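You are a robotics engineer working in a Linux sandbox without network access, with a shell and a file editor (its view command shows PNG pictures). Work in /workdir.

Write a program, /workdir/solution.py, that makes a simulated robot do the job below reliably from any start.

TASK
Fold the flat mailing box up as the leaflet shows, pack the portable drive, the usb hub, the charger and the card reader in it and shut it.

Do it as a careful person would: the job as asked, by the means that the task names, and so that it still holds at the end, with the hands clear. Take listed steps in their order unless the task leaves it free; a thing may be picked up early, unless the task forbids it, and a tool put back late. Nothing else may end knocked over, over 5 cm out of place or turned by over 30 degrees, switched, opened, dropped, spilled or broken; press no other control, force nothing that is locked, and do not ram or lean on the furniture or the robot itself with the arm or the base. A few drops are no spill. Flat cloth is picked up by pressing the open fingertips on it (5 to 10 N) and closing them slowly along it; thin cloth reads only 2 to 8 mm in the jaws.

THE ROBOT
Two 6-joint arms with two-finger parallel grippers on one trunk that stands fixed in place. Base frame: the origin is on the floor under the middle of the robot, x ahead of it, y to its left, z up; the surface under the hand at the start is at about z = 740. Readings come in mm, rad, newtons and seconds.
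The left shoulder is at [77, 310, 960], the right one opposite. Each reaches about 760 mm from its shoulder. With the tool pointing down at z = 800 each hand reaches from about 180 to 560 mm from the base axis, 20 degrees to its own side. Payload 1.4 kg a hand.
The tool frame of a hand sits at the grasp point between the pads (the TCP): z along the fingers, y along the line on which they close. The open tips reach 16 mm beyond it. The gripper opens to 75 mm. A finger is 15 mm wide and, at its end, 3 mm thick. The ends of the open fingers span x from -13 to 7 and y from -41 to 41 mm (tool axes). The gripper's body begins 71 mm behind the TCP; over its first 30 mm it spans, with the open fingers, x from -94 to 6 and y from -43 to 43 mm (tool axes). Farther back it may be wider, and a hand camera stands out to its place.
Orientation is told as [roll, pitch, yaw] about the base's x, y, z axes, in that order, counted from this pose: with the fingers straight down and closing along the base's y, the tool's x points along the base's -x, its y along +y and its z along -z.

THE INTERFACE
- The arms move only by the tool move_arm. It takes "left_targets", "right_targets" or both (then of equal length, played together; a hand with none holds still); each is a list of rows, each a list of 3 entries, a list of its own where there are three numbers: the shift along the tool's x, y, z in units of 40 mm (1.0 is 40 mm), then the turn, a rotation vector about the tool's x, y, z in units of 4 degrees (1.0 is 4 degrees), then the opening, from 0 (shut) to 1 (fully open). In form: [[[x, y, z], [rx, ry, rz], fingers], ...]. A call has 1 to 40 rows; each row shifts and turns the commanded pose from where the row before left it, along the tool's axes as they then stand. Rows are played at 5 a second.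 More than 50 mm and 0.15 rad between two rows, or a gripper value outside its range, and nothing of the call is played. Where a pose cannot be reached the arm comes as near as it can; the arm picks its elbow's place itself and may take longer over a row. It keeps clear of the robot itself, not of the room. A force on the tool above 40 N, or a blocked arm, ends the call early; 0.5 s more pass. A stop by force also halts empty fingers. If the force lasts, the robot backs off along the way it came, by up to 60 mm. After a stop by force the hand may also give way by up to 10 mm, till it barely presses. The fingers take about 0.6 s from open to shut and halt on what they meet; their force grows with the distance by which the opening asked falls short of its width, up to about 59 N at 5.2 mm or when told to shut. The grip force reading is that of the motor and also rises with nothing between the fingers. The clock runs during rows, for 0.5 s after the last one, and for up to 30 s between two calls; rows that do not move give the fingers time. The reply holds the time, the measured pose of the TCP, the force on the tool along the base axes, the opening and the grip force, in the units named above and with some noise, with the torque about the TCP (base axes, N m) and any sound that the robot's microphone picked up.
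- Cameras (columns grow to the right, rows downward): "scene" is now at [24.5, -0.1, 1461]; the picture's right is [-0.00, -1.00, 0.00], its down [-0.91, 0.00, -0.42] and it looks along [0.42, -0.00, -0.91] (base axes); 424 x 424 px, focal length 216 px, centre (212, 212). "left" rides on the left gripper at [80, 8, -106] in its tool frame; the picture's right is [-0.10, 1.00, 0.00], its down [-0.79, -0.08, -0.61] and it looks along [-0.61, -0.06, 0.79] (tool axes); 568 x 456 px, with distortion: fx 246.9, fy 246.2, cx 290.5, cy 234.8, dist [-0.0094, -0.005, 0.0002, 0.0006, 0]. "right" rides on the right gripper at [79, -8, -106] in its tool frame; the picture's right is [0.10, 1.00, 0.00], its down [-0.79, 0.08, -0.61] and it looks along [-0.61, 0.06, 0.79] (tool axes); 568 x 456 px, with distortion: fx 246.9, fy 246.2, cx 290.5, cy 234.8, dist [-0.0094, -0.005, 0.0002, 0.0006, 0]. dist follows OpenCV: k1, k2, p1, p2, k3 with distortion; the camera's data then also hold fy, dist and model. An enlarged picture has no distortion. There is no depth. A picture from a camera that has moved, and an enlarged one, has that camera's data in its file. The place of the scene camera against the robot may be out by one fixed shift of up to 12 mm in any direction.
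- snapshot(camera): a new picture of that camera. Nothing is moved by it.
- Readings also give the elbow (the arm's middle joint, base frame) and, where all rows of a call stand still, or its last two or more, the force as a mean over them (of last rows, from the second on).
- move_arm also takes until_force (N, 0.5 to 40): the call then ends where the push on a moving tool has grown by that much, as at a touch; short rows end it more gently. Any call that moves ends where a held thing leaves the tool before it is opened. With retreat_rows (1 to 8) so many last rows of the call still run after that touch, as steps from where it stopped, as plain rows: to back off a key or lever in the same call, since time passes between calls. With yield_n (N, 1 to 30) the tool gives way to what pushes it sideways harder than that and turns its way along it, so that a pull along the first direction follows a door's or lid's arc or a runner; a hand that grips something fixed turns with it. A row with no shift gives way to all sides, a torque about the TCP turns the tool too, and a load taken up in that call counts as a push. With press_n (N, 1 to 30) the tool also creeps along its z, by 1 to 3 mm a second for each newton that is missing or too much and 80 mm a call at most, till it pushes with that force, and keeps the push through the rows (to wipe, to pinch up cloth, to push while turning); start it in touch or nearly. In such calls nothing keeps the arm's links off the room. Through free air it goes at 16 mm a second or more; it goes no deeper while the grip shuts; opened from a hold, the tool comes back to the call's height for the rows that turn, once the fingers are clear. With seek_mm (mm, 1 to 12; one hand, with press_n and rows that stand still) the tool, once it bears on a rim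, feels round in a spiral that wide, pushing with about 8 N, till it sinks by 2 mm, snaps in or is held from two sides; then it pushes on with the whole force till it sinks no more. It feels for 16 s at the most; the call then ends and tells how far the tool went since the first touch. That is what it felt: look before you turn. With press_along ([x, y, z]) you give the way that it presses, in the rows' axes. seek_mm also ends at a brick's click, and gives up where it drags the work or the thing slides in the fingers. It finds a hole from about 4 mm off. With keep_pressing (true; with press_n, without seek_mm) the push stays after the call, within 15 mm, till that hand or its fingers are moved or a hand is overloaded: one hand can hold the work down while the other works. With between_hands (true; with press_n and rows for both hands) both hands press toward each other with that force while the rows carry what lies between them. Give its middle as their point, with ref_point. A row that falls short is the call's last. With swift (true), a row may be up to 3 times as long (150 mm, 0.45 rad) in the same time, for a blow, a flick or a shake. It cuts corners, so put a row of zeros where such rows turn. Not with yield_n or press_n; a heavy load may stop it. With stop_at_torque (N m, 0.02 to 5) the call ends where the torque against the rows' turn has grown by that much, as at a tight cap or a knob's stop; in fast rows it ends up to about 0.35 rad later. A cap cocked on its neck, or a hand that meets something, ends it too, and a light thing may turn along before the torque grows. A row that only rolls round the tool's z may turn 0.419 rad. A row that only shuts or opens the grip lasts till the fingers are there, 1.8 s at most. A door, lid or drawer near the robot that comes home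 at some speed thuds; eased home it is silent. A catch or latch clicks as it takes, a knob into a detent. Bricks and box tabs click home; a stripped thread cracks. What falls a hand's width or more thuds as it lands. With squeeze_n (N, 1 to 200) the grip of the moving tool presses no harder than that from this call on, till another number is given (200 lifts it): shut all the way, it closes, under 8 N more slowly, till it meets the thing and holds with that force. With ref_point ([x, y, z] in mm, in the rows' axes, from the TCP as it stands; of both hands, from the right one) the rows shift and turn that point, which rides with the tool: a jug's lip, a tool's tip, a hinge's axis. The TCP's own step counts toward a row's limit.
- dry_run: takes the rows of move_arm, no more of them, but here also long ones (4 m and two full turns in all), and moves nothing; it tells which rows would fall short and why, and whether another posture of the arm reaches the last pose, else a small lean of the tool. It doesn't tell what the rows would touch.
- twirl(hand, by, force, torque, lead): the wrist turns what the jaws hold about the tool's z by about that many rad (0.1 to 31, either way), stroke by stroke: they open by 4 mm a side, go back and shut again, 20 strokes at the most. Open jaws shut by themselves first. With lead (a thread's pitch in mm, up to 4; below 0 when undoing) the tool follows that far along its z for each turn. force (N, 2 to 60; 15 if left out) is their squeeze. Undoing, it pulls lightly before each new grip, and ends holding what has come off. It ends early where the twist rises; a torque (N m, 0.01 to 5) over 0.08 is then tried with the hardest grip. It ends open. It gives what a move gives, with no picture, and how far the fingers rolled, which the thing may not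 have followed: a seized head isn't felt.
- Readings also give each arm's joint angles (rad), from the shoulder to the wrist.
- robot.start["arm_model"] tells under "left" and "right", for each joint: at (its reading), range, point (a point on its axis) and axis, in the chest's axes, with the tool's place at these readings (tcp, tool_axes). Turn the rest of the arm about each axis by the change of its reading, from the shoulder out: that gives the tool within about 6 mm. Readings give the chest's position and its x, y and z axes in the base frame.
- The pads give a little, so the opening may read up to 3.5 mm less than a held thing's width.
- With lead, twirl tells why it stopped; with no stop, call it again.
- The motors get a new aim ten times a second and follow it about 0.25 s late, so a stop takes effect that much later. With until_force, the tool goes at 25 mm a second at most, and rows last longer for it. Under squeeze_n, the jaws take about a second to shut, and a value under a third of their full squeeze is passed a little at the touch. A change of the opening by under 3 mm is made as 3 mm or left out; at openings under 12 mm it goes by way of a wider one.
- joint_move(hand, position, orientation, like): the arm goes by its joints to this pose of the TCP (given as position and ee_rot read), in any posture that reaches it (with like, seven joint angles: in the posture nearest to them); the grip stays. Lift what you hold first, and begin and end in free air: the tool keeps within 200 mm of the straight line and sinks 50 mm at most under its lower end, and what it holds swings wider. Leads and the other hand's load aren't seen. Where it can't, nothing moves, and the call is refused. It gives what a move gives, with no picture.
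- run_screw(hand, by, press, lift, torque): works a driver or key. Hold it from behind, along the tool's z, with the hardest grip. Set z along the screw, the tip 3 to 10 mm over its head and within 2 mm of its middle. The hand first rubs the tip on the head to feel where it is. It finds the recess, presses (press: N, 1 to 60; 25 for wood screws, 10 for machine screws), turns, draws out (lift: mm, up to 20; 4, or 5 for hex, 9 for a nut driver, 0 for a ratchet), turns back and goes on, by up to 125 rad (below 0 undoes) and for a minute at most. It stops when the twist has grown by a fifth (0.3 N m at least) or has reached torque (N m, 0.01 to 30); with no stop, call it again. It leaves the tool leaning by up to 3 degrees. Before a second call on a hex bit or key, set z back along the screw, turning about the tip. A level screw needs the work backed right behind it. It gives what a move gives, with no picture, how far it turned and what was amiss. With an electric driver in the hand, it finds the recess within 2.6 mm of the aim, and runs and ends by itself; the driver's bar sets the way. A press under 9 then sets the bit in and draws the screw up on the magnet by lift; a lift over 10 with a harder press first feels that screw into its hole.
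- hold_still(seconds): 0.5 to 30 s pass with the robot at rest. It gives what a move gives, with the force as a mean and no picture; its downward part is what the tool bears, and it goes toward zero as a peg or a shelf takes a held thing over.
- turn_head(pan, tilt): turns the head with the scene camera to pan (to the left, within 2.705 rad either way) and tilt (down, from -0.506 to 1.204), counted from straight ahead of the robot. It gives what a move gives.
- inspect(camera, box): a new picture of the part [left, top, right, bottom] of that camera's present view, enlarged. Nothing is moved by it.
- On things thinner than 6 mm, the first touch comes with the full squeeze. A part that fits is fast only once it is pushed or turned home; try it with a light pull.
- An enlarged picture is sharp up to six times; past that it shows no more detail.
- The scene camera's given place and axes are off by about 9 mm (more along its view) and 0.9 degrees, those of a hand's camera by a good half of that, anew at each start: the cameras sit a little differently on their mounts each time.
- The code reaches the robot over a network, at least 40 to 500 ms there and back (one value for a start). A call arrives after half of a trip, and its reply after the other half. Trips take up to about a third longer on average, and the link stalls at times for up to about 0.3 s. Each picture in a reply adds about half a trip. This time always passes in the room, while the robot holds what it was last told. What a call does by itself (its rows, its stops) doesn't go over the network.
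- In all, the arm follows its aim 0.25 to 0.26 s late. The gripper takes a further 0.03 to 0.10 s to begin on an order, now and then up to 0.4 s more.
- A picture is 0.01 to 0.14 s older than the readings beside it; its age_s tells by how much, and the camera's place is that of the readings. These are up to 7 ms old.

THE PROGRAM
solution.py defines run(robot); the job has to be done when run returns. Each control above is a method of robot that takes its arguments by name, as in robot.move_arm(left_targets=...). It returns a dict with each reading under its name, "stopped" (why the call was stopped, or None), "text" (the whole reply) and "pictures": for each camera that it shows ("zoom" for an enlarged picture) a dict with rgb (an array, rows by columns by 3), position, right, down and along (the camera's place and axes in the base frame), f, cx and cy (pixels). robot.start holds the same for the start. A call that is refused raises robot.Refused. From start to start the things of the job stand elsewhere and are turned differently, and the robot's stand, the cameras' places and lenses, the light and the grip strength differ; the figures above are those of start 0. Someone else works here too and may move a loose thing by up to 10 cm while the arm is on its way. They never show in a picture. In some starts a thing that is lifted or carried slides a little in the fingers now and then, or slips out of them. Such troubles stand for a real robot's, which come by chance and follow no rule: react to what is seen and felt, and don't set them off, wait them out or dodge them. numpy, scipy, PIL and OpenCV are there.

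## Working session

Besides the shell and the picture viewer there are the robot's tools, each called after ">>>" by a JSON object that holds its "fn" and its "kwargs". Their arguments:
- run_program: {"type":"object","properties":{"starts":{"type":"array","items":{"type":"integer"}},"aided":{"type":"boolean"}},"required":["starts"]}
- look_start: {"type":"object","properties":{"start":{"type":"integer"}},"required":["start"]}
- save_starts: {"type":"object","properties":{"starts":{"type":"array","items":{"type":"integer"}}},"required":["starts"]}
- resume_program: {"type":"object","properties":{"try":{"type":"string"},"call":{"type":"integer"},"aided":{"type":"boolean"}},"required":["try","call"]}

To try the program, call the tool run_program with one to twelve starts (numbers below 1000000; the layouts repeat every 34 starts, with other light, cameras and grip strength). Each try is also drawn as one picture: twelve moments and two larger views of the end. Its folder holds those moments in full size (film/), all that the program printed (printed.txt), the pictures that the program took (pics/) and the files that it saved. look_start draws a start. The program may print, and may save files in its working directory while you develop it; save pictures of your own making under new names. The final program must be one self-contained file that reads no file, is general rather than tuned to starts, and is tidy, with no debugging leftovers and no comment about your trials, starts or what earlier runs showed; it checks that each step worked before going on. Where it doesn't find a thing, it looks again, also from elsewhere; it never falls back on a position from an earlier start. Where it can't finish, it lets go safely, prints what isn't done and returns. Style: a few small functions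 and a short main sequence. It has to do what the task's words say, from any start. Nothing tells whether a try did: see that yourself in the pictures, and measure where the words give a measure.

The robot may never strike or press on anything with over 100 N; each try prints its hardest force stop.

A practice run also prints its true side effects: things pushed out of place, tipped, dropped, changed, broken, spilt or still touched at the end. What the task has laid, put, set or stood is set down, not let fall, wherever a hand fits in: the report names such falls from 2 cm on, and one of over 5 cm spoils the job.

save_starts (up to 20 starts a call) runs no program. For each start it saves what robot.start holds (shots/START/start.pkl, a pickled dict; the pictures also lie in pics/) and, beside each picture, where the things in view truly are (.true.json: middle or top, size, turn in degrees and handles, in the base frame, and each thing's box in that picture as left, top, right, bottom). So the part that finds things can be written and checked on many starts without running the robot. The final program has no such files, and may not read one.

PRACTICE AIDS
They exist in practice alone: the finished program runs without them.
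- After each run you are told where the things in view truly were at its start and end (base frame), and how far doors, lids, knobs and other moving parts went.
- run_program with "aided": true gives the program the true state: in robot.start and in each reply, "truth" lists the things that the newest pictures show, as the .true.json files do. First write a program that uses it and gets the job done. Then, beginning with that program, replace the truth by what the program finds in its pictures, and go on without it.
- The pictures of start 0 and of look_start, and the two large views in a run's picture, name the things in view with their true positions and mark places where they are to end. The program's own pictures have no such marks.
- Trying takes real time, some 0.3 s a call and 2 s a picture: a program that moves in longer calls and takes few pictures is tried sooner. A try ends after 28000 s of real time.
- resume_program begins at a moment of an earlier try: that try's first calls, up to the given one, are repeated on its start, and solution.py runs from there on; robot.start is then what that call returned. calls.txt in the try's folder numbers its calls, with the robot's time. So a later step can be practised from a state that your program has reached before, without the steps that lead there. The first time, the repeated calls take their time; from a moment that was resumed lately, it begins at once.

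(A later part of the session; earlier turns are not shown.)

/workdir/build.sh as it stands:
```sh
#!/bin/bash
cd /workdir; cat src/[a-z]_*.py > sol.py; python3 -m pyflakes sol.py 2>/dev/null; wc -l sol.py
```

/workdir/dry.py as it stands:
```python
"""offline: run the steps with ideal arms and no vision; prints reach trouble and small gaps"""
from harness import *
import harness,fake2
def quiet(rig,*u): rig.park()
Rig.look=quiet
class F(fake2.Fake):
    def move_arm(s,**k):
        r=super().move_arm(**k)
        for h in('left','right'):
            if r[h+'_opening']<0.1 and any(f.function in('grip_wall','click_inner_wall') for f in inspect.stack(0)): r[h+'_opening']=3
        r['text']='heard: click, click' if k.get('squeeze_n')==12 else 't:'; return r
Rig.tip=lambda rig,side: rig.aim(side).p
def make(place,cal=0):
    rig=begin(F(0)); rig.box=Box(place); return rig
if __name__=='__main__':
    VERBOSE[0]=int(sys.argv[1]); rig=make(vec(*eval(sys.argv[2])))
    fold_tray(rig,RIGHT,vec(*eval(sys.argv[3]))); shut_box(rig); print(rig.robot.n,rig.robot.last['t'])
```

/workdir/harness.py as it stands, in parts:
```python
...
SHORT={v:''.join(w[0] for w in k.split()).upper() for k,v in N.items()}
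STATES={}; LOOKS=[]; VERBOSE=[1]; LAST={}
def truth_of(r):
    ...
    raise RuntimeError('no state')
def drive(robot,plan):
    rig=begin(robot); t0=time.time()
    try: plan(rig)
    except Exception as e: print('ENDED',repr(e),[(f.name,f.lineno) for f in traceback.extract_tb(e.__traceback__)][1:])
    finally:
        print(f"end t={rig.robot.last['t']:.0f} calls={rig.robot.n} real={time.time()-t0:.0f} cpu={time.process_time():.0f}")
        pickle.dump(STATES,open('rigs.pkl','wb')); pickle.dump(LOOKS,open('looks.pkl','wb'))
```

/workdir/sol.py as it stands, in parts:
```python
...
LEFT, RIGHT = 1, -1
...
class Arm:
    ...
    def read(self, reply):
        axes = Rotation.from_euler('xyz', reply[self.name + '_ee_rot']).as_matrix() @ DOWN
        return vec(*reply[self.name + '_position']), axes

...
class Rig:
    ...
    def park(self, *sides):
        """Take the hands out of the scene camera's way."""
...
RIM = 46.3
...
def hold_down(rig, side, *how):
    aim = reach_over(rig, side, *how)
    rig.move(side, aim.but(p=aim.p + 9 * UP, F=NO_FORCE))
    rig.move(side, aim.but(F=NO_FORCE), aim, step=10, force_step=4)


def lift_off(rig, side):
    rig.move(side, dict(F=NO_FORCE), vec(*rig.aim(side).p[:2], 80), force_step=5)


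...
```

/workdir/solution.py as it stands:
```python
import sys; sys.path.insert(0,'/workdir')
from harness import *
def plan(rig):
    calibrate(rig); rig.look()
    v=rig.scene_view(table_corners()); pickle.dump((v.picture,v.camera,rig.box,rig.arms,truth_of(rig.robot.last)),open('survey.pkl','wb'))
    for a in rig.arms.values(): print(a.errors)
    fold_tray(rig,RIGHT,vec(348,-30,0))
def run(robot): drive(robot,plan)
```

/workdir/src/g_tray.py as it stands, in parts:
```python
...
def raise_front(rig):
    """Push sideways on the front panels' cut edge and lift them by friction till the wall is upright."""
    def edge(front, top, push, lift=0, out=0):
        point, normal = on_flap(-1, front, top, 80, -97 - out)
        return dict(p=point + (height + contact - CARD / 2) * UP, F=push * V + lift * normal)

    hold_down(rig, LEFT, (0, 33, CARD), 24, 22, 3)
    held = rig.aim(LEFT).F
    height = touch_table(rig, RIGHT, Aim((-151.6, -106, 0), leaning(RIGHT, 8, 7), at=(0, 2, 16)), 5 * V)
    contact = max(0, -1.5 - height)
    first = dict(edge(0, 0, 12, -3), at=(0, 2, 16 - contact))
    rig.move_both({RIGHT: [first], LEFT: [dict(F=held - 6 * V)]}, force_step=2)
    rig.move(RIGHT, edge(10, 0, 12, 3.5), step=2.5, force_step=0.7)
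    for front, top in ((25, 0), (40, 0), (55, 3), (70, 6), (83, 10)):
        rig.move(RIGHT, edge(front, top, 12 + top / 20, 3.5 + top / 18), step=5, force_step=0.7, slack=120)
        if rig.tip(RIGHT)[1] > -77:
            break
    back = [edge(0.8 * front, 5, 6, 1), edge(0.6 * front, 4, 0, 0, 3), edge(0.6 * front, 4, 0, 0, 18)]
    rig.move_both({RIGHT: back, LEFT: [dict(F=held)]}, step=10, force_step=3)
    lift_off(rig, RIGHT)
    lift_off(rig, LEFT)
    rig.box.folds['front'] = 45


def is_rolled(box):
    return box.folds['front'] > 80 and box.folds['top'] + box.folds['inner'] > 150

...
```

```bash
cd /workdir; python3 - <<'E'
p='src/g_tray.py'; s=open(p).read()
s=s.replace('''    lift_off(rig, LEFT)
    if rig.clicks:
        rig.park(LEFT)
        hold_down(rig, RIGHT, (-68, -40, RIM + 1.5), 25, 0, 8)
        lift_off(rig, RIGHT)
''','''    rig.park(RIGHT)
    lift_off(rig, LEFT)
    if rig.clicks:
        hold_down(rig, LEFT, (-68, 30, RIM + 1.5), 25, 0, 8)
        lift_off(rig, LEFT)
''')
open(p,'w').write(s)
p='harness.py'; s=open(p).read()
s=s.replace("VERBOSE=[1]","VERBOSE=[1]; OUT=[]")
s=s.replace("def drive(robot,plan):\n","""def drive(robot,plan):
    import io,contextlib
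    buf=io.StringIO()
    with contextlib.redirect_stdout(buf): drive_(robot,plan)
    open('trace.txt','w').write(buf.getvalue())
    print('\\n'.join(l[:200] for l in buf.getvalue().split('\\n') if l and (not l[0].isdigit() or 'heard' in l or 'leant' in l)))
def drive_(robot,plan):
""")
open(p,'w').write(s)
E
./build.sh; python3 dry.py 1 350,-32,0 348,-30,0 > tmp/dry.txt; grep -E 'GAP|: ' tmp/dry.txt | grep -v heard | cut -c1-150
```

```text
1367 sol.py
```

>>> {"fn": "run_program", "kwargs": {"starts": [0], "aided": true}}

```text
start 0: the program ran to its end; ended at 568 s after 294 calls; force stops 0; side effects: none; picture: runs/066_start0/film.png
truly, at the start (base frame, mm): flat mailing box middle [350.0, -32.0, 741.0], turned -90.0 degrees; portable drive middle [295.0, 263.0, 748.0], turned -107.0 degrees; flat mailing box inside top [352.0, -32.0, 743.0], turned -90.0 degrees; usb hub middle [529.0, 177.0, 749.0], turned -27.0 degrees; charger middle [278.0, -281.0, 750.0], turned 28.0 degrees; card reader middle [498.0, -258.0, 748.0], turned -143.0 degrees; key brush middle [245.0, 445.0, 781.0], turned -90.0 degrees; lens pen middle [245.0, 505.0, 773.0], turned -90.0 degrees; flat mailing box right side middle [350.0, -156.0, 741.0], turned to 0.0 degrees (shut 90.0, open 0.0); flat mailing box right front ear middle [253.0, -156.0, 741.0], turned to -0.0 degrees (shut 90.0, open 0.0); air bulb middle [245.0, 385.0, 784.0], turned -90.0 degrees; flat mailing box front wall middle [256.0, -32.0, 741.0], turned to -0.0 degrees (shut 90.0, open 0.0); flat mailing box wall top middle [230.0, -32.0, 741.0], turned to -0.0 degrees (shut 90.0, open 0.0); flat mailing box inner wall middle [205.0, -32.0, 741.0], turned to 0.0 degrees (shut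 90.0, open 0.0); flat mailing box right back ear middle [444.0, -156.0, 741.0], turned to 0.0 degrees (shut 90.0, open 0.0); flat mailing box back wall middle [445.0, -32.0, 741.0], turned to -0.0 degrees (shut 90.0, open 0.0)
truly, at the end (base frame, mm): flat mailing box middle [349.0, -36.0, 741.0], turned -95.0 degrees; portable drive middle [295.0, 263.0, 748.0], turned -107.0 degrees; flat mailing box inside top [350.0, -36.0, 743.0], turned -95.0 degrees; usb hub middle [529.0, 177.0, 749.0], turned -27.0 degrees; charger middle [278.0, -281.0, 750.0], turned 28.0 degrees; card reader middle [498.0, -258.0, 748.0], turned -143.0 degrees; key brush middle [245.0, 445.0, 781.0], turned -90.0 degrees; air bulb middle [245.0, 385.0, 784.0], turned -90.0 degrees; lens pen middle [245.0, 505.0, 773.0], turned -90.0 degrees; purple cloth middle [446.0, 296.0, 760.0], its own corners [[392.0, 222.0, 742.0], [460.0, 269.0, 741.0], [571.0, 291.0, 741.0], [341.0, 377.0, 741.0]], 31% lying open; kit tray middle [426.0, 540.0, 753.0], turned -90.0 degrees; flat mailing box right side middle [339.0, -142.0, 764.0], turned to 77.1 degrees (shut 90.0, open 0.0); flat mailing box right front ear middle [268.0, -108.0, 770.0], turned to 79.6 degrees (shut 90.0, open 0.0); flat mailing box right back ear middle [409.0, -123.0, 769.0], turned to 91.5 degrees (shut 90.0, open 0.0); flat mailing box inner wall middle [224.0, -25.0, 793.0], turned to 1.2 degrees (shut 90.0, open 0.0); flat mailing box left side middle [358.0, 69.0, 764.0], turned to 81.6 degrees (shut 90.0, open 0.0)
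truly, parts that move: flat mailing box right side turns from 90 (shut) to 0 (open) degrees: 0 at the start, 0 to 150.4 on the way, 77.1 at the end; flat mailing box right front ear turns from 90 (shut) to 0 (open) degrees: -0 at the start, -38.5 to 151.2 on the way, 79.6 at the end; flat mailing box front wall turns from 90 (shut) to 0 (open) degrees: -0 at the start, -0 to 90.7 on the way, 43.3 at the end; flat mailing box wall top turns from 90 (shut) to 0 (open) degrees: -0 at the start, -0 to 4.8 on the way, 1.1 at the end; flat mailing box inner wall turns from 90 (shut) to 0 (open) degrees: 0 at the start, 0 to 3.2 on the way, 1.2 at the end; flat mailing box right back ear turns from 90 (shut) to 0 (open) degrees: 0 at the start, -38.5 to 172 on the way, 91.5 at the end; flat mailing box back wall turns from 90 (shut) to 0 (open) degrees: -0 at the start, -0.1 to 0.2 on the way, 0 at the end; flat mailing box left front ear turns from 90 (shut) to 0 (open) degrees: -0 at the start, -75.8 to 154.9 on the way, 80.5 at the end
[  0.3   0.4   0.3  -7.8  -0.8   4.2 -25.7  12.6   7.9   0.   -1.3   0.1   3.1   0.5  -2.9  -0.1   0.    0.4  -0.    0.1  -0.1   0.5   1.4   1.3]
[-0.   0.3 -0.2 -0.2  0.8  0.6  3.9  7.7  1.5 -0.3 -0.6  0.1 -3.8 -4.2 -0.7  0.4 -0.8  0.3  0.   0.   0.1  0.6  1.1 -0.6]
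   TROUBLE in play: a pose was out of reach
rolling the inner wall over: a pose was out of reach
   TROUBLE in play: a pose was out of reach
rolling the inner wall over: a pose was out of reach
   TROUBLE in play: a pose was out of reach
rolling the inner wall over: a pose was out of reach
ENDED GiveUp('rolling the inner wall over') [('plan', 7), ('fold_tray', 1353), ('ensure', 1330)]
end t=568 calls=294 real=925 cpu=23
```

```bash
cd /workdir; cat runs/066_start0/trace.txt | cut -c1-170
```

```text
2 park:587 @350,-32,0 dri:295,263,8,y-107 hub:529,177,9,y-27 cha:278,-281,10,y28 rea:498,-258,8,y-143 
4 t4 LOOK q0.77 [370.2 -32.2   0.2] true-[-20.2   0.2  -0.2]  0.1s
5 t4 LOOK q0.76 [370.2 -32.2   0.2] true-[-20.2   0.2  -0.2]  0.1s
73 t100 LOOK q0.76 [370.2 -32.2   0.2] true-[-20.2   0.2  -0.2]  0.1s
141 t198 LOOK q0.75 [370.2 -32.2   0.2] true-[-20.2   0.2  -0.2]  0.2s
142 t198 LOOK q0.76 [353.3 -23.4   0.2] true-[-3.3 -8.6 -0.2]  0.2s
[  0.3   0.4   0.3  -7.8  -0.8   4.2 -25.7  12.6   7.9   0.   -1.3   0.1   3.1   0.5  -2.9  -0.1   0.    0.4  -0.    0.1  -0.1   0.5   1.4   1.3]
[-0.   0.3 -0.2 -0.2  0.8  0.6  3.9  7.7  1.5 -0.3 -0.6  0.1 -3.8 -4.2 -0.7  0.4 -0.8  0.3  0.   0.   0.1  0.6  1.1 -0.6]
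145 hold_down:859 l[-1 60 10] lag[1 -2 1] F[-1 0 1]  
146 hold_down:860 l[-1 62 1] lag[1 -4 2] F[-3 5 26]  
148 come_down:869 r[-2 -154 9] lag[2 -1 1] F[0 0 1]  
149 touch_table:875 r[-2 -153 1] lag[2 6 -1] F[-1 -2 6]  
150 pry_side:940 r[-2 -141 1] lag[2 -6 -1] F[0 -12 6] l[-2 60 1] lag[2 -2 1] F[-3 10 28]  
151 pry_side:941 r[-2 -134 24] lag[2 2 10] F[0 -14 1] RS=30 
152 pry_side:943 r[-3 -156 15] lag[3 1 5] F[2 1 0] l[-1 62 1] lag[1 -4 2] F[-2 4 26] RS=11 
153 fold_side:958 r[-5 -142 4] lag[5 -3 -1] F[0 -4 2]  
154 fold_side:960 r[-5 -114 39] lag[5 -2 -5] F[0 -5 1] RS=71 
155 fold_side:962 r[-4 -72 18] lag[4 4 -4] F[-1 -7 26] RS=150 RFE=-38 RBE=-38 
156 fold_side:964 r[0 -111 70] lag[0 1 0] F[-1 1 0] RS=82 RFE=-34 RBE=-34 
157 lift_off:864 l[1 59 80] lag[-1 -1 0] F[0 0 -1]  
159 t241 LOOK q0.77 [353.3 -23.9   0.3] true-[-3.3 -8.1 -0.3] RS=82(82) RFE=-34(-34) RBE=-34(-34) 0.6s
161 hold_down:859 r[-3 -59 11] lag[3 1 1] F[-1 1 0]  
162 hold_down:860 r[-5 -62 0] lag[5 4 2] F[-1 -2 27]  
164 come_down:869 l[-2 154 9] lag[2 1 1] F[0 0 1]  
165 touch_table:875 l[-2 153 -1] lag[2 -6 1] F[-2 3 5]  
166 pry_side:940 l[-2 141 -1] lag[2 5 0] F[1 14 5] r[-5 -59 1] lag[5 1 2] F[0 -8 26]  
167 pry_side:941 l[-2 133 24] lag[2 -1 9] F[1 12 2] LS=33 
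168 pry_side:943 l[-1 154 17] lag[1 1 3] F[1 -1 0] r[-5 -63 0] lag[5 5 2] F[-1 -1 26] LS=12 
169 fold_side:958 l[2 143 2] lag[-2 2 -1] F[-1 4 2]  
170 fold_side:960 l[2 110 39] lag[-2 6 -5] F[-3 5 0] LS=77 
171 fold_side:962 l[2 65 14] lag[-2 3 0] F[-1 9 23] LS=161 LBE=-76 LFE=-76 
172 fold_side:964 l[-1 110 69] lag[1 0 1] F[-1 -1 0] LS=84 LFE=-38 LBE=-38 
173 lift_off:864 r[0 -58 81] lag[0 0 -1] F[0 -1 -1]  
175 t283 LOOK q0.79 [353.8 -23.9   0.3] true-[-3.8 -8.1 -0.3] LS=84(84) LFE=-38(-38) LBE=-38(nan) 0.2s
177 come_down:869 r[9 -104 23] lag[1 0 0] F[1 1 0] o38.1  
178 grip_wall:894 r[8 -104 22] lag[2 0 1] F[1 -1 1] o2.1 RS=84 @350,-34,0 
179 grip_wall:897 r[8 -104 22] lag[2 1 2] F[0 0 5] o2.1  
181 come_down:869 l[101 117 24] lag[0 2 1] F[0 0 1] o48.0  
182 turn_ear:991 l[105 106 26] lag[-2 0 1] F[-3 1 -1] o5.1 LBE=-8 LS=82 
183 turn_ear:992 l[37 88 27] lag[2 -6 3] F[0 -1 1] o5.1 LBE=151 
184 turn_ear:994 l[76 70 76] lag[-1 2 1] F[-1 1 0] o30.0 LBE=78 
186 come_down:869 l[87 92 25] lag[1 3 0] F[-1 0 2] o42.0  
187 pinch_back_ear:1010 l[47 101 25] lag[-13 1 0] F[4 -1 0] o4.5 LBE=172 @348,-34,1 
188 pinch_back_ear:1012 l[77 88 26] lag[0 2 0] F[-3 2 1] o38.7 LBE=94 
189 pinch_back_ear:1013 l[79 88 70] lag[-2 1 2] F[0 -1 -1] o38.7  
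191 come_down:869 l[-112 123 23] lag[0 0 2] F[0 0 0] o47.7  
192 turn_ear:991 l[-117 108 23] lag[2 -1 4] F[1 -1 2] o6.6 LFE=-11 
193 turn_ear:992 l[-77 58 30] lag[-1 1 4] F[-1 1 1] o6.6 LFE=77 
194 turn_ear:994 l[-104 74 80] lag[-1 3 -4] F[0 0 -1] o30.6 LFE=37 
196 come_down:869 l[-96 85 28] lag[0 -2 3] F[1 0 0] o36.6  
197 turn_ear:991 l[-87 76 30] lag[0 0 1] F[0 1 0] o6.6 LFE=56 
198 turn_ear:992 l[-35 92 24] lag[-1 -4 5] F[-1 -1 0] o6.6 LFE=155 LS=79 @350,-33,0 
199 turn_ear:994 l[-68 69 78] lag[-3 2 -1] F[1 -1 -2] o29.7 LFE=81 LS=77 
200 release_wall:901 r[11 -103 78] lag[-1 -1 0] F[1 0 0] o30.0 RS=82 
202 t357 LOOK q0.77 [353.1 -24.4   0.3] true-[-3.1 -8.6 -0.3] LFE=80(81) LBE=92(nan) LS=78(77) 0.4s
204 come_down:869 l[10 104 22] lag[0 0 1] F[-1 1 1] o37.8  
205 grip_wall:894 l[10 103 21] lag[0 1 2] F[0 0 2] o2.1 LS=84 
206 grip_wall:897 l[9 103 21] lag[1 1 2] F[0 1 4] o2.1  
208 come_down:869 r[98 -121 24] lag[3 3 2] F[0 1 1] o48.0  
209 turn_ear:991 r[103 -109 26] lag[1 2 1] F[0 -1 1] o5.1 RBE=-8 
210 turn_ear:992 r[36 -87 28] lag[4 7 3] F[2 1 -1] o5.1 RBE=148 RS=80 
211 turn_ear:994 r[77 -73 76] lag[0 1 1] F[0 0 -1] o30.3 RBE=76 
213 come_down:869 r[84 -94 25] lag[3 -1 1] F[0 -1 0] o42.3  
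214 pinch_back_ear:1010 r[45 -102 25] lag[-11 -1 0] F[3 1 0] o6.0 RBE=172 RS=84 RFE=-32 
215 pinch_back_ear:1012 r[75 -90 26] lag[2 1 1] F[-3 -1 0] o39.0 RBE=92 RS=81 
216 pinch_back_ear:1013 r[77 -90 70] lag[0 0 1] F[0 0 -1] o39.0  
218 come_down:869 r[-113 -125 22] lag[2 2 3] F[1 0 1] o48.0  
219 turn_ear:991 r[-119 -109 23] lag[3 3 4] F[1 0 0] o6.3 RFE=-10 
220 turn_ear:992 r[-76 -57 31] lag[-2 -3 2] F[-2 0 0] o6.3 RFE=77 
221 turn_ear:994 r[-105 -75 77] lag[0 -2 -1] F[0 -1 -2] o30.0 RFE=37 @348,-34,-1 
223 come_down:869 r[-99 -85 29] lag[4 2 1] F[1 0 1] o36.0  
224 turn_ear:991 r[-89 -76 32] lag[2 0 -1] F[0 -1 0] o6.6 RFE=56 
225 turn_ear:992 r[-39 -93 27] lag[3 5 3] F[1 1 2] o6.6 RFE=151 RS=76 @350,-35,0 
226 turn_ear:994 r[-71 -71 78] lag[0 0 -1] F[1 1 0] o30.3 RFE=80 RS=78 
227 release_wall:901 l[13 102 78] lag[-3 2 0] F[-1 1 -1] o30.0  
229 t431 LOOK q0.68 [351.1 -27.2  -0.4] true-[-2.1 -7.8 -0.6] RFE=80(80) RBE=90(92) RS=80(78) 0.4s
231 hold_down:859 l[-2 34 9] lag[2 -1 3] F[0 -1 1]  
232 hold_down:860 l[0 36 0] lag[0 -3 2] F[-2 6 28]  
234 come_down:869 r[-155 -106 9] lag[4 0 1] F[0 1 0]  
235 touch_table:875 r[-156 -107 1] lag[5 6 -1] F[0 -3 9]  
236 raise_front:1053 r[-151 -89 3] lag[-1 -8 -2] F[-1 -8 0] l[-1 34 1] lag[1 -1 2] F[-2 9 27]  
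237 raise_front:1054 r[-150 -88 19] lag[-1 -9 -4] F[-1 -9 -3] FW=11 WT=3 @349,-35,-2 
238 raise_front:1056 r[-108 -32 63] lag[-36 -65 -28] F[0 -1 0] WT=0 FW=0 
239 raise_front:1060 r[-150 -115 25] lag[2 0 -1] F[0 1 0] l[0 36 0] lag[0 -3 2] F[-2 4 27]  
240 lift_off:864 r[-150 -115 81] lag[2 0 -1] F[0 0 0]  
241 lift_off:864 l[3 33 79] lag[-3 0 1] F[1 -1 -1]  
243 t460 LOOK q0.70 [351.3 -27.2  -1.8] true-[-2.3 -7.8 -0.2] FW=0(nan) 0.4s
245 hold_down:859 l[0 32 10] lag[0 1 2] F[0 1 2]  
246 hold_down:860 l[0 35 0] lag[0 -2 3] F[-4 4 29]  
248 come_down:869 r[-155 -107 10] lag[3 1 0] F[0 0 0]  
249 touch_table:875 r[-156 -108 2] lag[4 7 -2] F[1 -3 9]  
250 raise_front:1053 r[-153 -88 2] lag[1 -9 -1] F[-2 -10 1] l[0 33 1] lag[0 0 2] F[-1 9 27]  
251 raise_front:1054 r[-152 -86 21] lag[2 -11 -6] F[-2 -10 -3] FW=13 WT=2 @349,-36,-4 
252 raise_front:1056 r[-145 -85 41] lag[1 -12 -5] F[-2 -9 -4] LS=82 FW=27 IW=3 WT=4 
253 raise_front:1056 r[-132 -85 57] lag[-1 -12 -4] F[-2 -9 -2] FW=42 
254 raise_front:1056 r[-113 -86 71] lag[-3 -11 -3] F[-5 -11 -1] LFE=83 FW=59 
255 raise_front:1056 r[-90 -87 79] lag[-6 -10 -1] F[-3 -9 -2] RFE=86 LFE=87 FW=77 
256 raise_front:1056 r[-70 -88 80] lag[-6 -9 1] F[-4 -11 -2] RFE=91 LFE=91 FW=91 
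257 raise_front:1060 r[-125 -116 65] lag[4 1 -1] F[0 1 1] l[1 34 0] lag[-1 -1 3] F[-2 4 27] LFE=81 RFE=80 FW=44 WT=1 
258 lift_off:864 r[-123 -114 84] lag[2 -1 -4] F[1 -1 -1]  
259 lift_off:864 l[3 33 82] lag[-3 0 -2] F[1 -1 0]  
261 t496 LOOK q0.81 [351.1 -28.9  -4.5] true-[-2.1 -7.1 -0.5] FW=44(nan) 1.0s
263 hold_down:859 l[43 12 11] lag[-1 0 0] F[0 1 0]  
264 hold_down:860 l[42 16 0] lag[0 -4 3] F[-2 3 28]  
   TROUBLE in play: a pose was out of reach
266 come_down:869 r[-171 -54 90] lag[0 0 0] F[0 -1 1]   right hand out of reach, approached as far as the arm can: row 1 (row 1: the arm would meet the robot's body; shor
rolling the inner wall over: a pose was out of reach
267 let_go:598 l[45 33 108] lag[-3 -21 -105] F[1 0 0]  
269 let_go:598 r[-172 -65 204] lag[1 11 -113] F[0 0 -2]  
272 t520 LOOK q0.81 [350.8 -28.9  -4.5] true-[-1.8 -7.1 -0.5] FW=44(nan) WT=0(nan) IW=0(1) 0.9s
274 hold_down:859 l[41 12 10] lag[1 0 1] F[0 0 0]  
275 hold_down:860 l[41 16 -1] lag[1 -4 3] F[-4 5 28]  
   TROUBLE in play: a pose was out of reach
277 come_down:869 r[-170 -56 63] lag[0 0 0] F[-1 0 0]   right hand out of reach, approached as far as the arm can: row 2 (row 2: the arm would meet the robot's body; shor
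rolling the inner wall over: a pose was out of reach
278 let_go:598 l[44 32 109] lag[-2 -20 -106] F[-1 0 0]  
280 let_go:598 r[-171 -69 178] lag[1 12 -115] F[-1 1 -2]  
283 t544 LOOK q0.81 [350.8 -29.2  -4.5] true-[-1.8 -6.8 -0.5] FW=44(nan) WT=0(nan) IW=0(1) 0.4s
285 hold_down:859 l[41 14 11] lag[1 -2 0] F[-1 0 0]  
286 hold_down:860 l[40 17 0] lag[2 -5 3] F[-3 4 28]  
287 come_down:868 IW=1 
   TROUBLE in play: a pose was out of reach
288 come_down:869 r[-170 -54 74] lag[0 0 0] F[1 0 0]   right hand out of reach, approached as far as the arm can: row 2 (row 2: the arm would meet the robot's body; short
rolling the inner wall over: a pose was out of reach
289 let_go:598 l[43 34 110] lag[-1 -22 -107] F[1 -1 0]  
291 let_go:598 r[-171 -67 187] lag[1 13 -113] F[0 0 -1]  
294 t568 LOOK q0.81 [350.8 -29.2  -4.5] true-[-1.8 -6.8 -0.5] FW=44(nan) WT=-0(nan) IW=0(1) 0.8s
ENDED GiveUp('rolling the inner wall over') [('plan', 7), ('fold_tray', 1353), ('ensure', 1330)]
end t=568 calls=294 real=925 cpu=23
```

```bash
cd /workdir && ls && wc -l src/*.py && cat src/a_base.py src/b_arm.py
```

```text
__pycache__
build.sh
cal.py
cal0.pkl
cal9.pkl
coll.py
dev.py
dry.py
ex.py
fake.py
fake2.py
harness.py
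last.sh
lay.py
lib.py
mont.py
pics
pr.sh
runs
shots
sol.py
solution.py
src
start0
steps.py
t1.py
t10.py
t11.py
t2.py
t3.py
t4.py
t5.py
t6.py
t7.py
t8.py
t9.py
tmp
tv.py
vis.py
  138 src/a_base.py
  151 src/b_arm.py
  203 src/c_see.py
  147 src/d_rig.py
  197 src/e_calibrate.py
   88 src/f_hold.py
  247 src/g_tray.py
  141 src/i_lid.py
   55 src/j_main.py
 1367 total
"""Fold the flat mailing box as the leaflet shows, pack the four devices in it and shut it.

Lengths are in mm, forces in N and angles in degrees (joint angles in rad). The box frame has its
origin on the table under the middle of the base panel, u towards the lid, v to the left and z up.
A hand, and the side of the box that it works on, is named by the sign of v.
"""
import itertools
from contextlib import suppress
from dataclasses import dataclass, field, replace

import cv2
import numpy as np
from scipy.ndimage import convolve1d, map_coordinates, maximum_filter1d, minimum_filter1d
from scipy.optimize import least_squares
from scipy.spatial import cKDTree
from scipy.spatial.transform import Rotation

LEFT, RIGHT = 1, -1
HANDS = {LEFT: 'left', RIGHT: 'right'}
TABLE = 740.0
CARD = 2.6
U, V, UP = np.eye(3)
DOWN = np.diag([-1.0, 1.0, -1.0])
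TIP = np.array([0.0, 0.0, 16.0])
NO_FORCE = np.zeros(3)


class Trouble(Exception):
    """A step did not go as planned; the hands let go and the robot looks again."""


class GiveUp(Exception):
    """A step cannot be done; the message names it."""


# ------------------------------------------------------------------------------------ geometry

def vec(*values):
    return np.array(values, float)


def norm(x):
    return float(np.linalg.norm(x))


def cos_sin(angle):
    return np.cos(np.radians(angle)), np.sin(np.radians(angle))


def rot(axis, angle=1.0):
    """Rotation by the rotation vector axis * angle."""
    return cv2.Rodrigues(np.radians(np.asarray(axis, float) * angle))[0]


def turn_between(first, second):
    """Rotation vector from one set of axes to another, told in the first."""
    return np.degrees(Rotation.from_matrix(first.T @ second).as_rotvec())


def frame(place):
    """Origin and axes of a thing that stands on the table at (x, y, yaw)."""
    return vec(place[0], place[1], TABLE), rot(UP, place[2])


def placed(place, points):
    origin, axes = frame(place)
    return origin + np.asarray(points, float) @ axes.T


def seen_from(place, points):
    origin, axes = frame(place)
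    return (points - origin) @ axes


def tool(lean=0, pitch=0, yaw=0):
    """Axes of a hand that points down, its wrist leant towards +v and pitched towards +u."""
    return rot(U, -lean) @ rot(UP, yaw) @ rot(V, pitch) @ DOWN


def climb(score, start, steps, halvings):
    """Maximise a score one number at a time, with steps that shrink."""
    best, top = np.array(start, float), score(start)
    for scale in 0.5 ** np.arange(halvings + 1):
        for _ in range(8):
            before = top
            for step in np.r_[np.diag(steps), -np.diag(steps)] * scale:
                while (value := score(best + step)) > top:
                    best, top = best + step, value
            if top == before:
                break
    return best, top


@dataclass
class Aim:
    """Where the point `at` of a hand is to be, with what axes, opening and force on the work."""
    p: np.ndarray
    R: np.ndarray
    g: float = 0.0
    F: np.ndarray = field(default_factory=NO_FORCE.copy)
    at: np.ndarray = field(default_factory=TIP.copy)

    def __post_init__(self):
        self.p, self.F, self.at = vec(*self.p), vec(*self.F), vec(*self.at)

    def but(self, **changes):
        if 'at' in changes and 'p' not in changes:
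            changes['p'] = self.p + self.R @ (vec(*changes['at']) - self.at)
        return replace(self, **changes)

    def shifted(self, shift):
        return self.but(p=self.p + shift)

    def out_of(self, place):
        """The same aim in the base frame, if it is told in the frame of a place."""
        axes = frame(place)[1]
        return self.but(p=placed(place, self.p), R=axes @ self.R, F=axes @ self.F)

    def into(self, place):
        axes = frame(place)[1]
        return self.but(p=seen_from(place, self.p), R=axes.T @ self.R, F=axes.T @ self.F)


def interpolate(start, goals, step=30, turn=6, force_step=2.5):
    """Aims in small steps through goals; a goal is an aim, a dict of changes or a point."""
    way = [start]
    for goal in goals:
        if not isinstance(goal, Aim):
            goal = way[-1].but(**goal) if isinstance(goal, dict) else way[-1].but(p=goal)
        last = way[-1].but(at=goal.at)
        shift, spin, more = goal.p - last.p, turn_between(last.R, goal.R), goal.F - last.F
        size = max(norm(shift) / step, norm(spin) / turn, norm(more) / force_step)
        count = max(1, int(np.ceil(size - 1e-6)))
        way += [goal.but(p=last.p + shift * k, R=last.R @ rot(spin, k), F=last.F + more * k)
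                for k in np.arange(1, count + 1) / count]
    return way[1:]


# ------------------------------------------------------------------------------------ the arms

LOW = vec(-2.5, -1.536, 0.45, -1.536, -1.536, -2.059)
HIGH = vec(2.5, 2.059, 3.054, 1.536, 1.536, 2.059)
STIFFNESS = vec(80, 80, 80, 10, 10, 10) * 1000
FRICTION = np.radians([0.25, 0.7, 0.5, 0.35, 0.35, 0.3])
LINKS = (((20, 0, 0), V, 0), ((0, 0, 264), V, -90), ((245, 0, 60), V, -90),
         ((0, 0, -74), U, 0), ((0, 0, 0), UP, 0))
WRIST = vec(-44, 0, -166.3)
SHOULDER_PLATE = (180, 850)
# Likely size of an arm's errors: joint zeros, base shift and turn, camera shift and turn, sag.
ERROR_SIZE = np.r_[2, 2, 2, 6, 6, 6, 30, 30, 30, 1, 1, 1, 5, 5, 6, 0.8, 0.8, 0.8,
                   0.01, 0.15, 0.3, 1, 1, 1]


def hand_balls(opening):
    """Balls (x, y, z, radius in tool axes) that outline the fingers, their body and the camera."""
    finger = [(x, opening / 2 + 1.5 + 0.1 * back, 15 - back, 2.5 + 0.1 * back)
              for back in range(0, 81, 10) for x in np.linspace(4, -5 - back, 2 + back // 15)]
    body = [(x, y, -80, 9) for x in np.linspace(-86, -2, 6) for y in (7, 22, 37)]
    half = np.array(finger + body)
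    return np.r_[half, half * [1, -1, 1, 1], [(82, 0, -108, 25), (45, 0, -130, 12)]]


class Arm:
    """Kinematics of one arm, the errors of its readings, and what it was last told."""

    def __init__(self, side, start):
        self.side, self.name = side, HANDS[side]
        self.base = vec(*start['chest position']) + vec(60, 300 * side, 0)
        self.errors = np.zeros(len(ERROR_SIZE))
        self.mount = View(start['pictures'][self.name]).pose_in(*self.read(start))
        self.take_up(start, start[self.name + '_opening'])

    def read(self, reply):
        axes = Rotation.from_euler('xyz', reply[self.name + '_ee_rot']).as_matrix() @ DOWN
        return vec(*reply[self.name + '_position']), axes

    def take_up(self, reply, opening):
        """Go on from the measured pose."""
        self.told = (*self.read(reply), min(opening, 75))
        self.rest_at(self.joints(*self.read(reply)))

    def rest_at(self, joints):
        p, axes = self.true_pose(joints)
        self.aim = Aim(p + axes @ TIP, axes, self.told[2])
        self.last, self.drag = joints, np.zeros(6)

    def chain(self, joints):
        """Tool place, tool axes, joint points and joint axes."""
        p, turned = self.base, rot(UP, np.degrees(joints[0]))
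        points, axes = [p], [UP]
        for (offset, axis, zero), angle in zip(LINKS, np.degrees(joints[1:])):
            p = p + turned @ offset
            points.append(p)
            axes.append(turned @ axis)
            turned = turned @ rot(axis, angle + zero)
        return p + turned @ WRIST, turned @ DOWN, np.array(points), np.array(axes)

    def joints(self, p, axes):
        """Joint angles for a tool pose; beyond reach the elbow comes out past its end."""
        wrist = p - axes @ DOWN @ WRIST - self.base
        swing = np.arctan2(wrist[1], wrist[0])
        hand = rot(UP, -np.degrees(swing)) @ axes @ DOWN
        pitch = np.arctan2(hand[0, 2], hand[2, 2])
        x, z = np.hypot(*wrist[:2]) - 20 + 74 * np.sin(pitch), wrist[2] + 74 * np.cos(pitch)
        upper, fore = 264, np.hypot(245, 60)
        bend = np.arccos(np.clip((x * x + z * z - upper ** 2 - fore ** 2) / (2 * upper * fore), -1, 1))
        lift = np.arctan2(x, z) - np.arctan2(fore * np.sin(bend), upper + fore * np.cos(bend))
        elbow = bend + np.arctan2(60, 245)
        return vec(swing, lift, elbow, pitch - lift - elbow + np.pi,
                   np.arcsin(np.clip(-hand[1, 2], -1, 1)), np.arctan2(hand[1, 0], hand[1, 1]))

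    def load(self, joints):
        """Gravity's torque on each joint (N m), less its usual value."""
        p, hand, points, axes = self.chain(joints)
        middles = [*(points[1:4] + points[2:5]) / 2, points[4] + 10 * hand[:, 2],
                   p + hand @ vec(-30, 0, -95)]
        levers = np.array(middles)[:, None] - points
        torques = (axes[:, 0] * levers[..., 1] - axes[:, 1] * levers[..., 0]) * np.tri(5, 6, 1)
        return -9.81e-3 * vec(1.4, 1.0, 0.45, 0.4, 0.75) @ torques - vec(0, 10, 5, 0, 0, 0)

    def true_pose(self, joints, errors=None, load=None):
        """Where the tool really is when the motors read these angles."""
        errors = self.errors if errors is None else errors
        load = self.load(joints) if load is None else load
        p, axes = self.chain(joints + np.radians(errors[:6] + errors[18:] * load))[:2]
        middle, skew = vec(400, 0, TABLE), rot(errors[9:12])
        return middle + skew @ (p - middle) + errors[6:9], skew @ axes

    def true_mount(self, errors=None):
        errors = self.errors if errors is None else errors
        return self.mount[0] + errors[12:15], rot(errors[15:18]) @ self.mount[1]

    def true_camera(self, joints, errors=None, load=None):
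        (p, axes), (at, looks) = self.true_pose(joints, errors, load), self.true_mount(errors)
        return p + axes @ at, axes @ looks

    def solve(self, aim):
        """Motor angles that put the hand at an aim, and how far beyond them its force lies."""
        middle, skew = vec(400, 0, TABLE), rot(self.errors[9:12])
        p = middle + skew.T @ (aim.p - aim.R @ aim.at - middle - self.errors[6:9])
        true = self.joints(p, skew.T @ aim.R)
        joints = true - np.radians(self.errors[:6] + self.errors[18:] * self.load(true))
        p, hand, points, axes = self.chain(joints)
        give = np.cross(axes, p + hand @ aim.at - points) @ aim.F / STIFFNESS
        room = min(np.min([joints - LOW, HIGH - joints, joints + give - LOW, HIGH - joints - give]),
                   true[2] - LOW[2])
        return joints, give, room

    def can(self, aim, spare=0.06):
        """Whether the joints reach an aim with the hand clear of the robot's shoulder plate."""
        joints, _, room = self.solve(aim)
        if room < spare:
            return False
        (p, axes), balls = self.chain(joints)[:2], hand_balls(aim.g)
        x, _, z = (p + balls[:, :3] @ axes.T).T
        return not np.any((x - balls[:, 3] < SHOULDER_PLATE[0]) & (z - balls[:, 3] < SHOULDER_PLATE[1]))

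    def commands(self, way):
        """Poses to tell for a row of aims, making up for the joints' softness and friction."""
        solved = [self.solve(aim) for aim in way]
        if min(room for _, _, room in solved) < 0.02:
            raise Trouble(f'the {self.name} hand cannot reach')
        poses = []
        for aim, (joints, give, _) in zip(way, solved):
            self.drag = np.clip(self.drag + 4 * (joints - self.last), -FRICTION, FRICTION)
            self.last, self.aim = joints, aim
            poses.append((*self.chain(joints + give + self.drag)[:2], aim.g))
        return poses

    def swing(self, joints, opening):
        """Poses to tell for going straight by the joints."""
        start = self.joints(*self.told[:2])
        travel = norm(self.chain(joints)[0] - self.told[0])
        count = int(max(np.abs(joints - start).max() / 0.08, travel / 38)) + 1
        return [(*self.chain(start + (joints - start) * (k + 1) / count)[:2], opening)
                for k in range(count)]

    def rows(self, poses):
        """Rows of move_arm through poses, each with the pose that it ends in."""
        rows, (p, axes, _) = [], self.told
        for goal, goal_axes, opening in poses:
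            for aim in interpolate(Aim(p, axes), [Aim(goal, goal_axes)], step=48, turn=8.4):
                row = [(axes.T @ (aim.p - p) / 40).tolist(), (turn_between(axes, aim.R) / 4).tolist(),
                       float(np.clip(opening / 75, 0, 1))]
                p, axes = aim.p, aim.R
                rows.append((row, (p, axes, opening)))
        return rows
```

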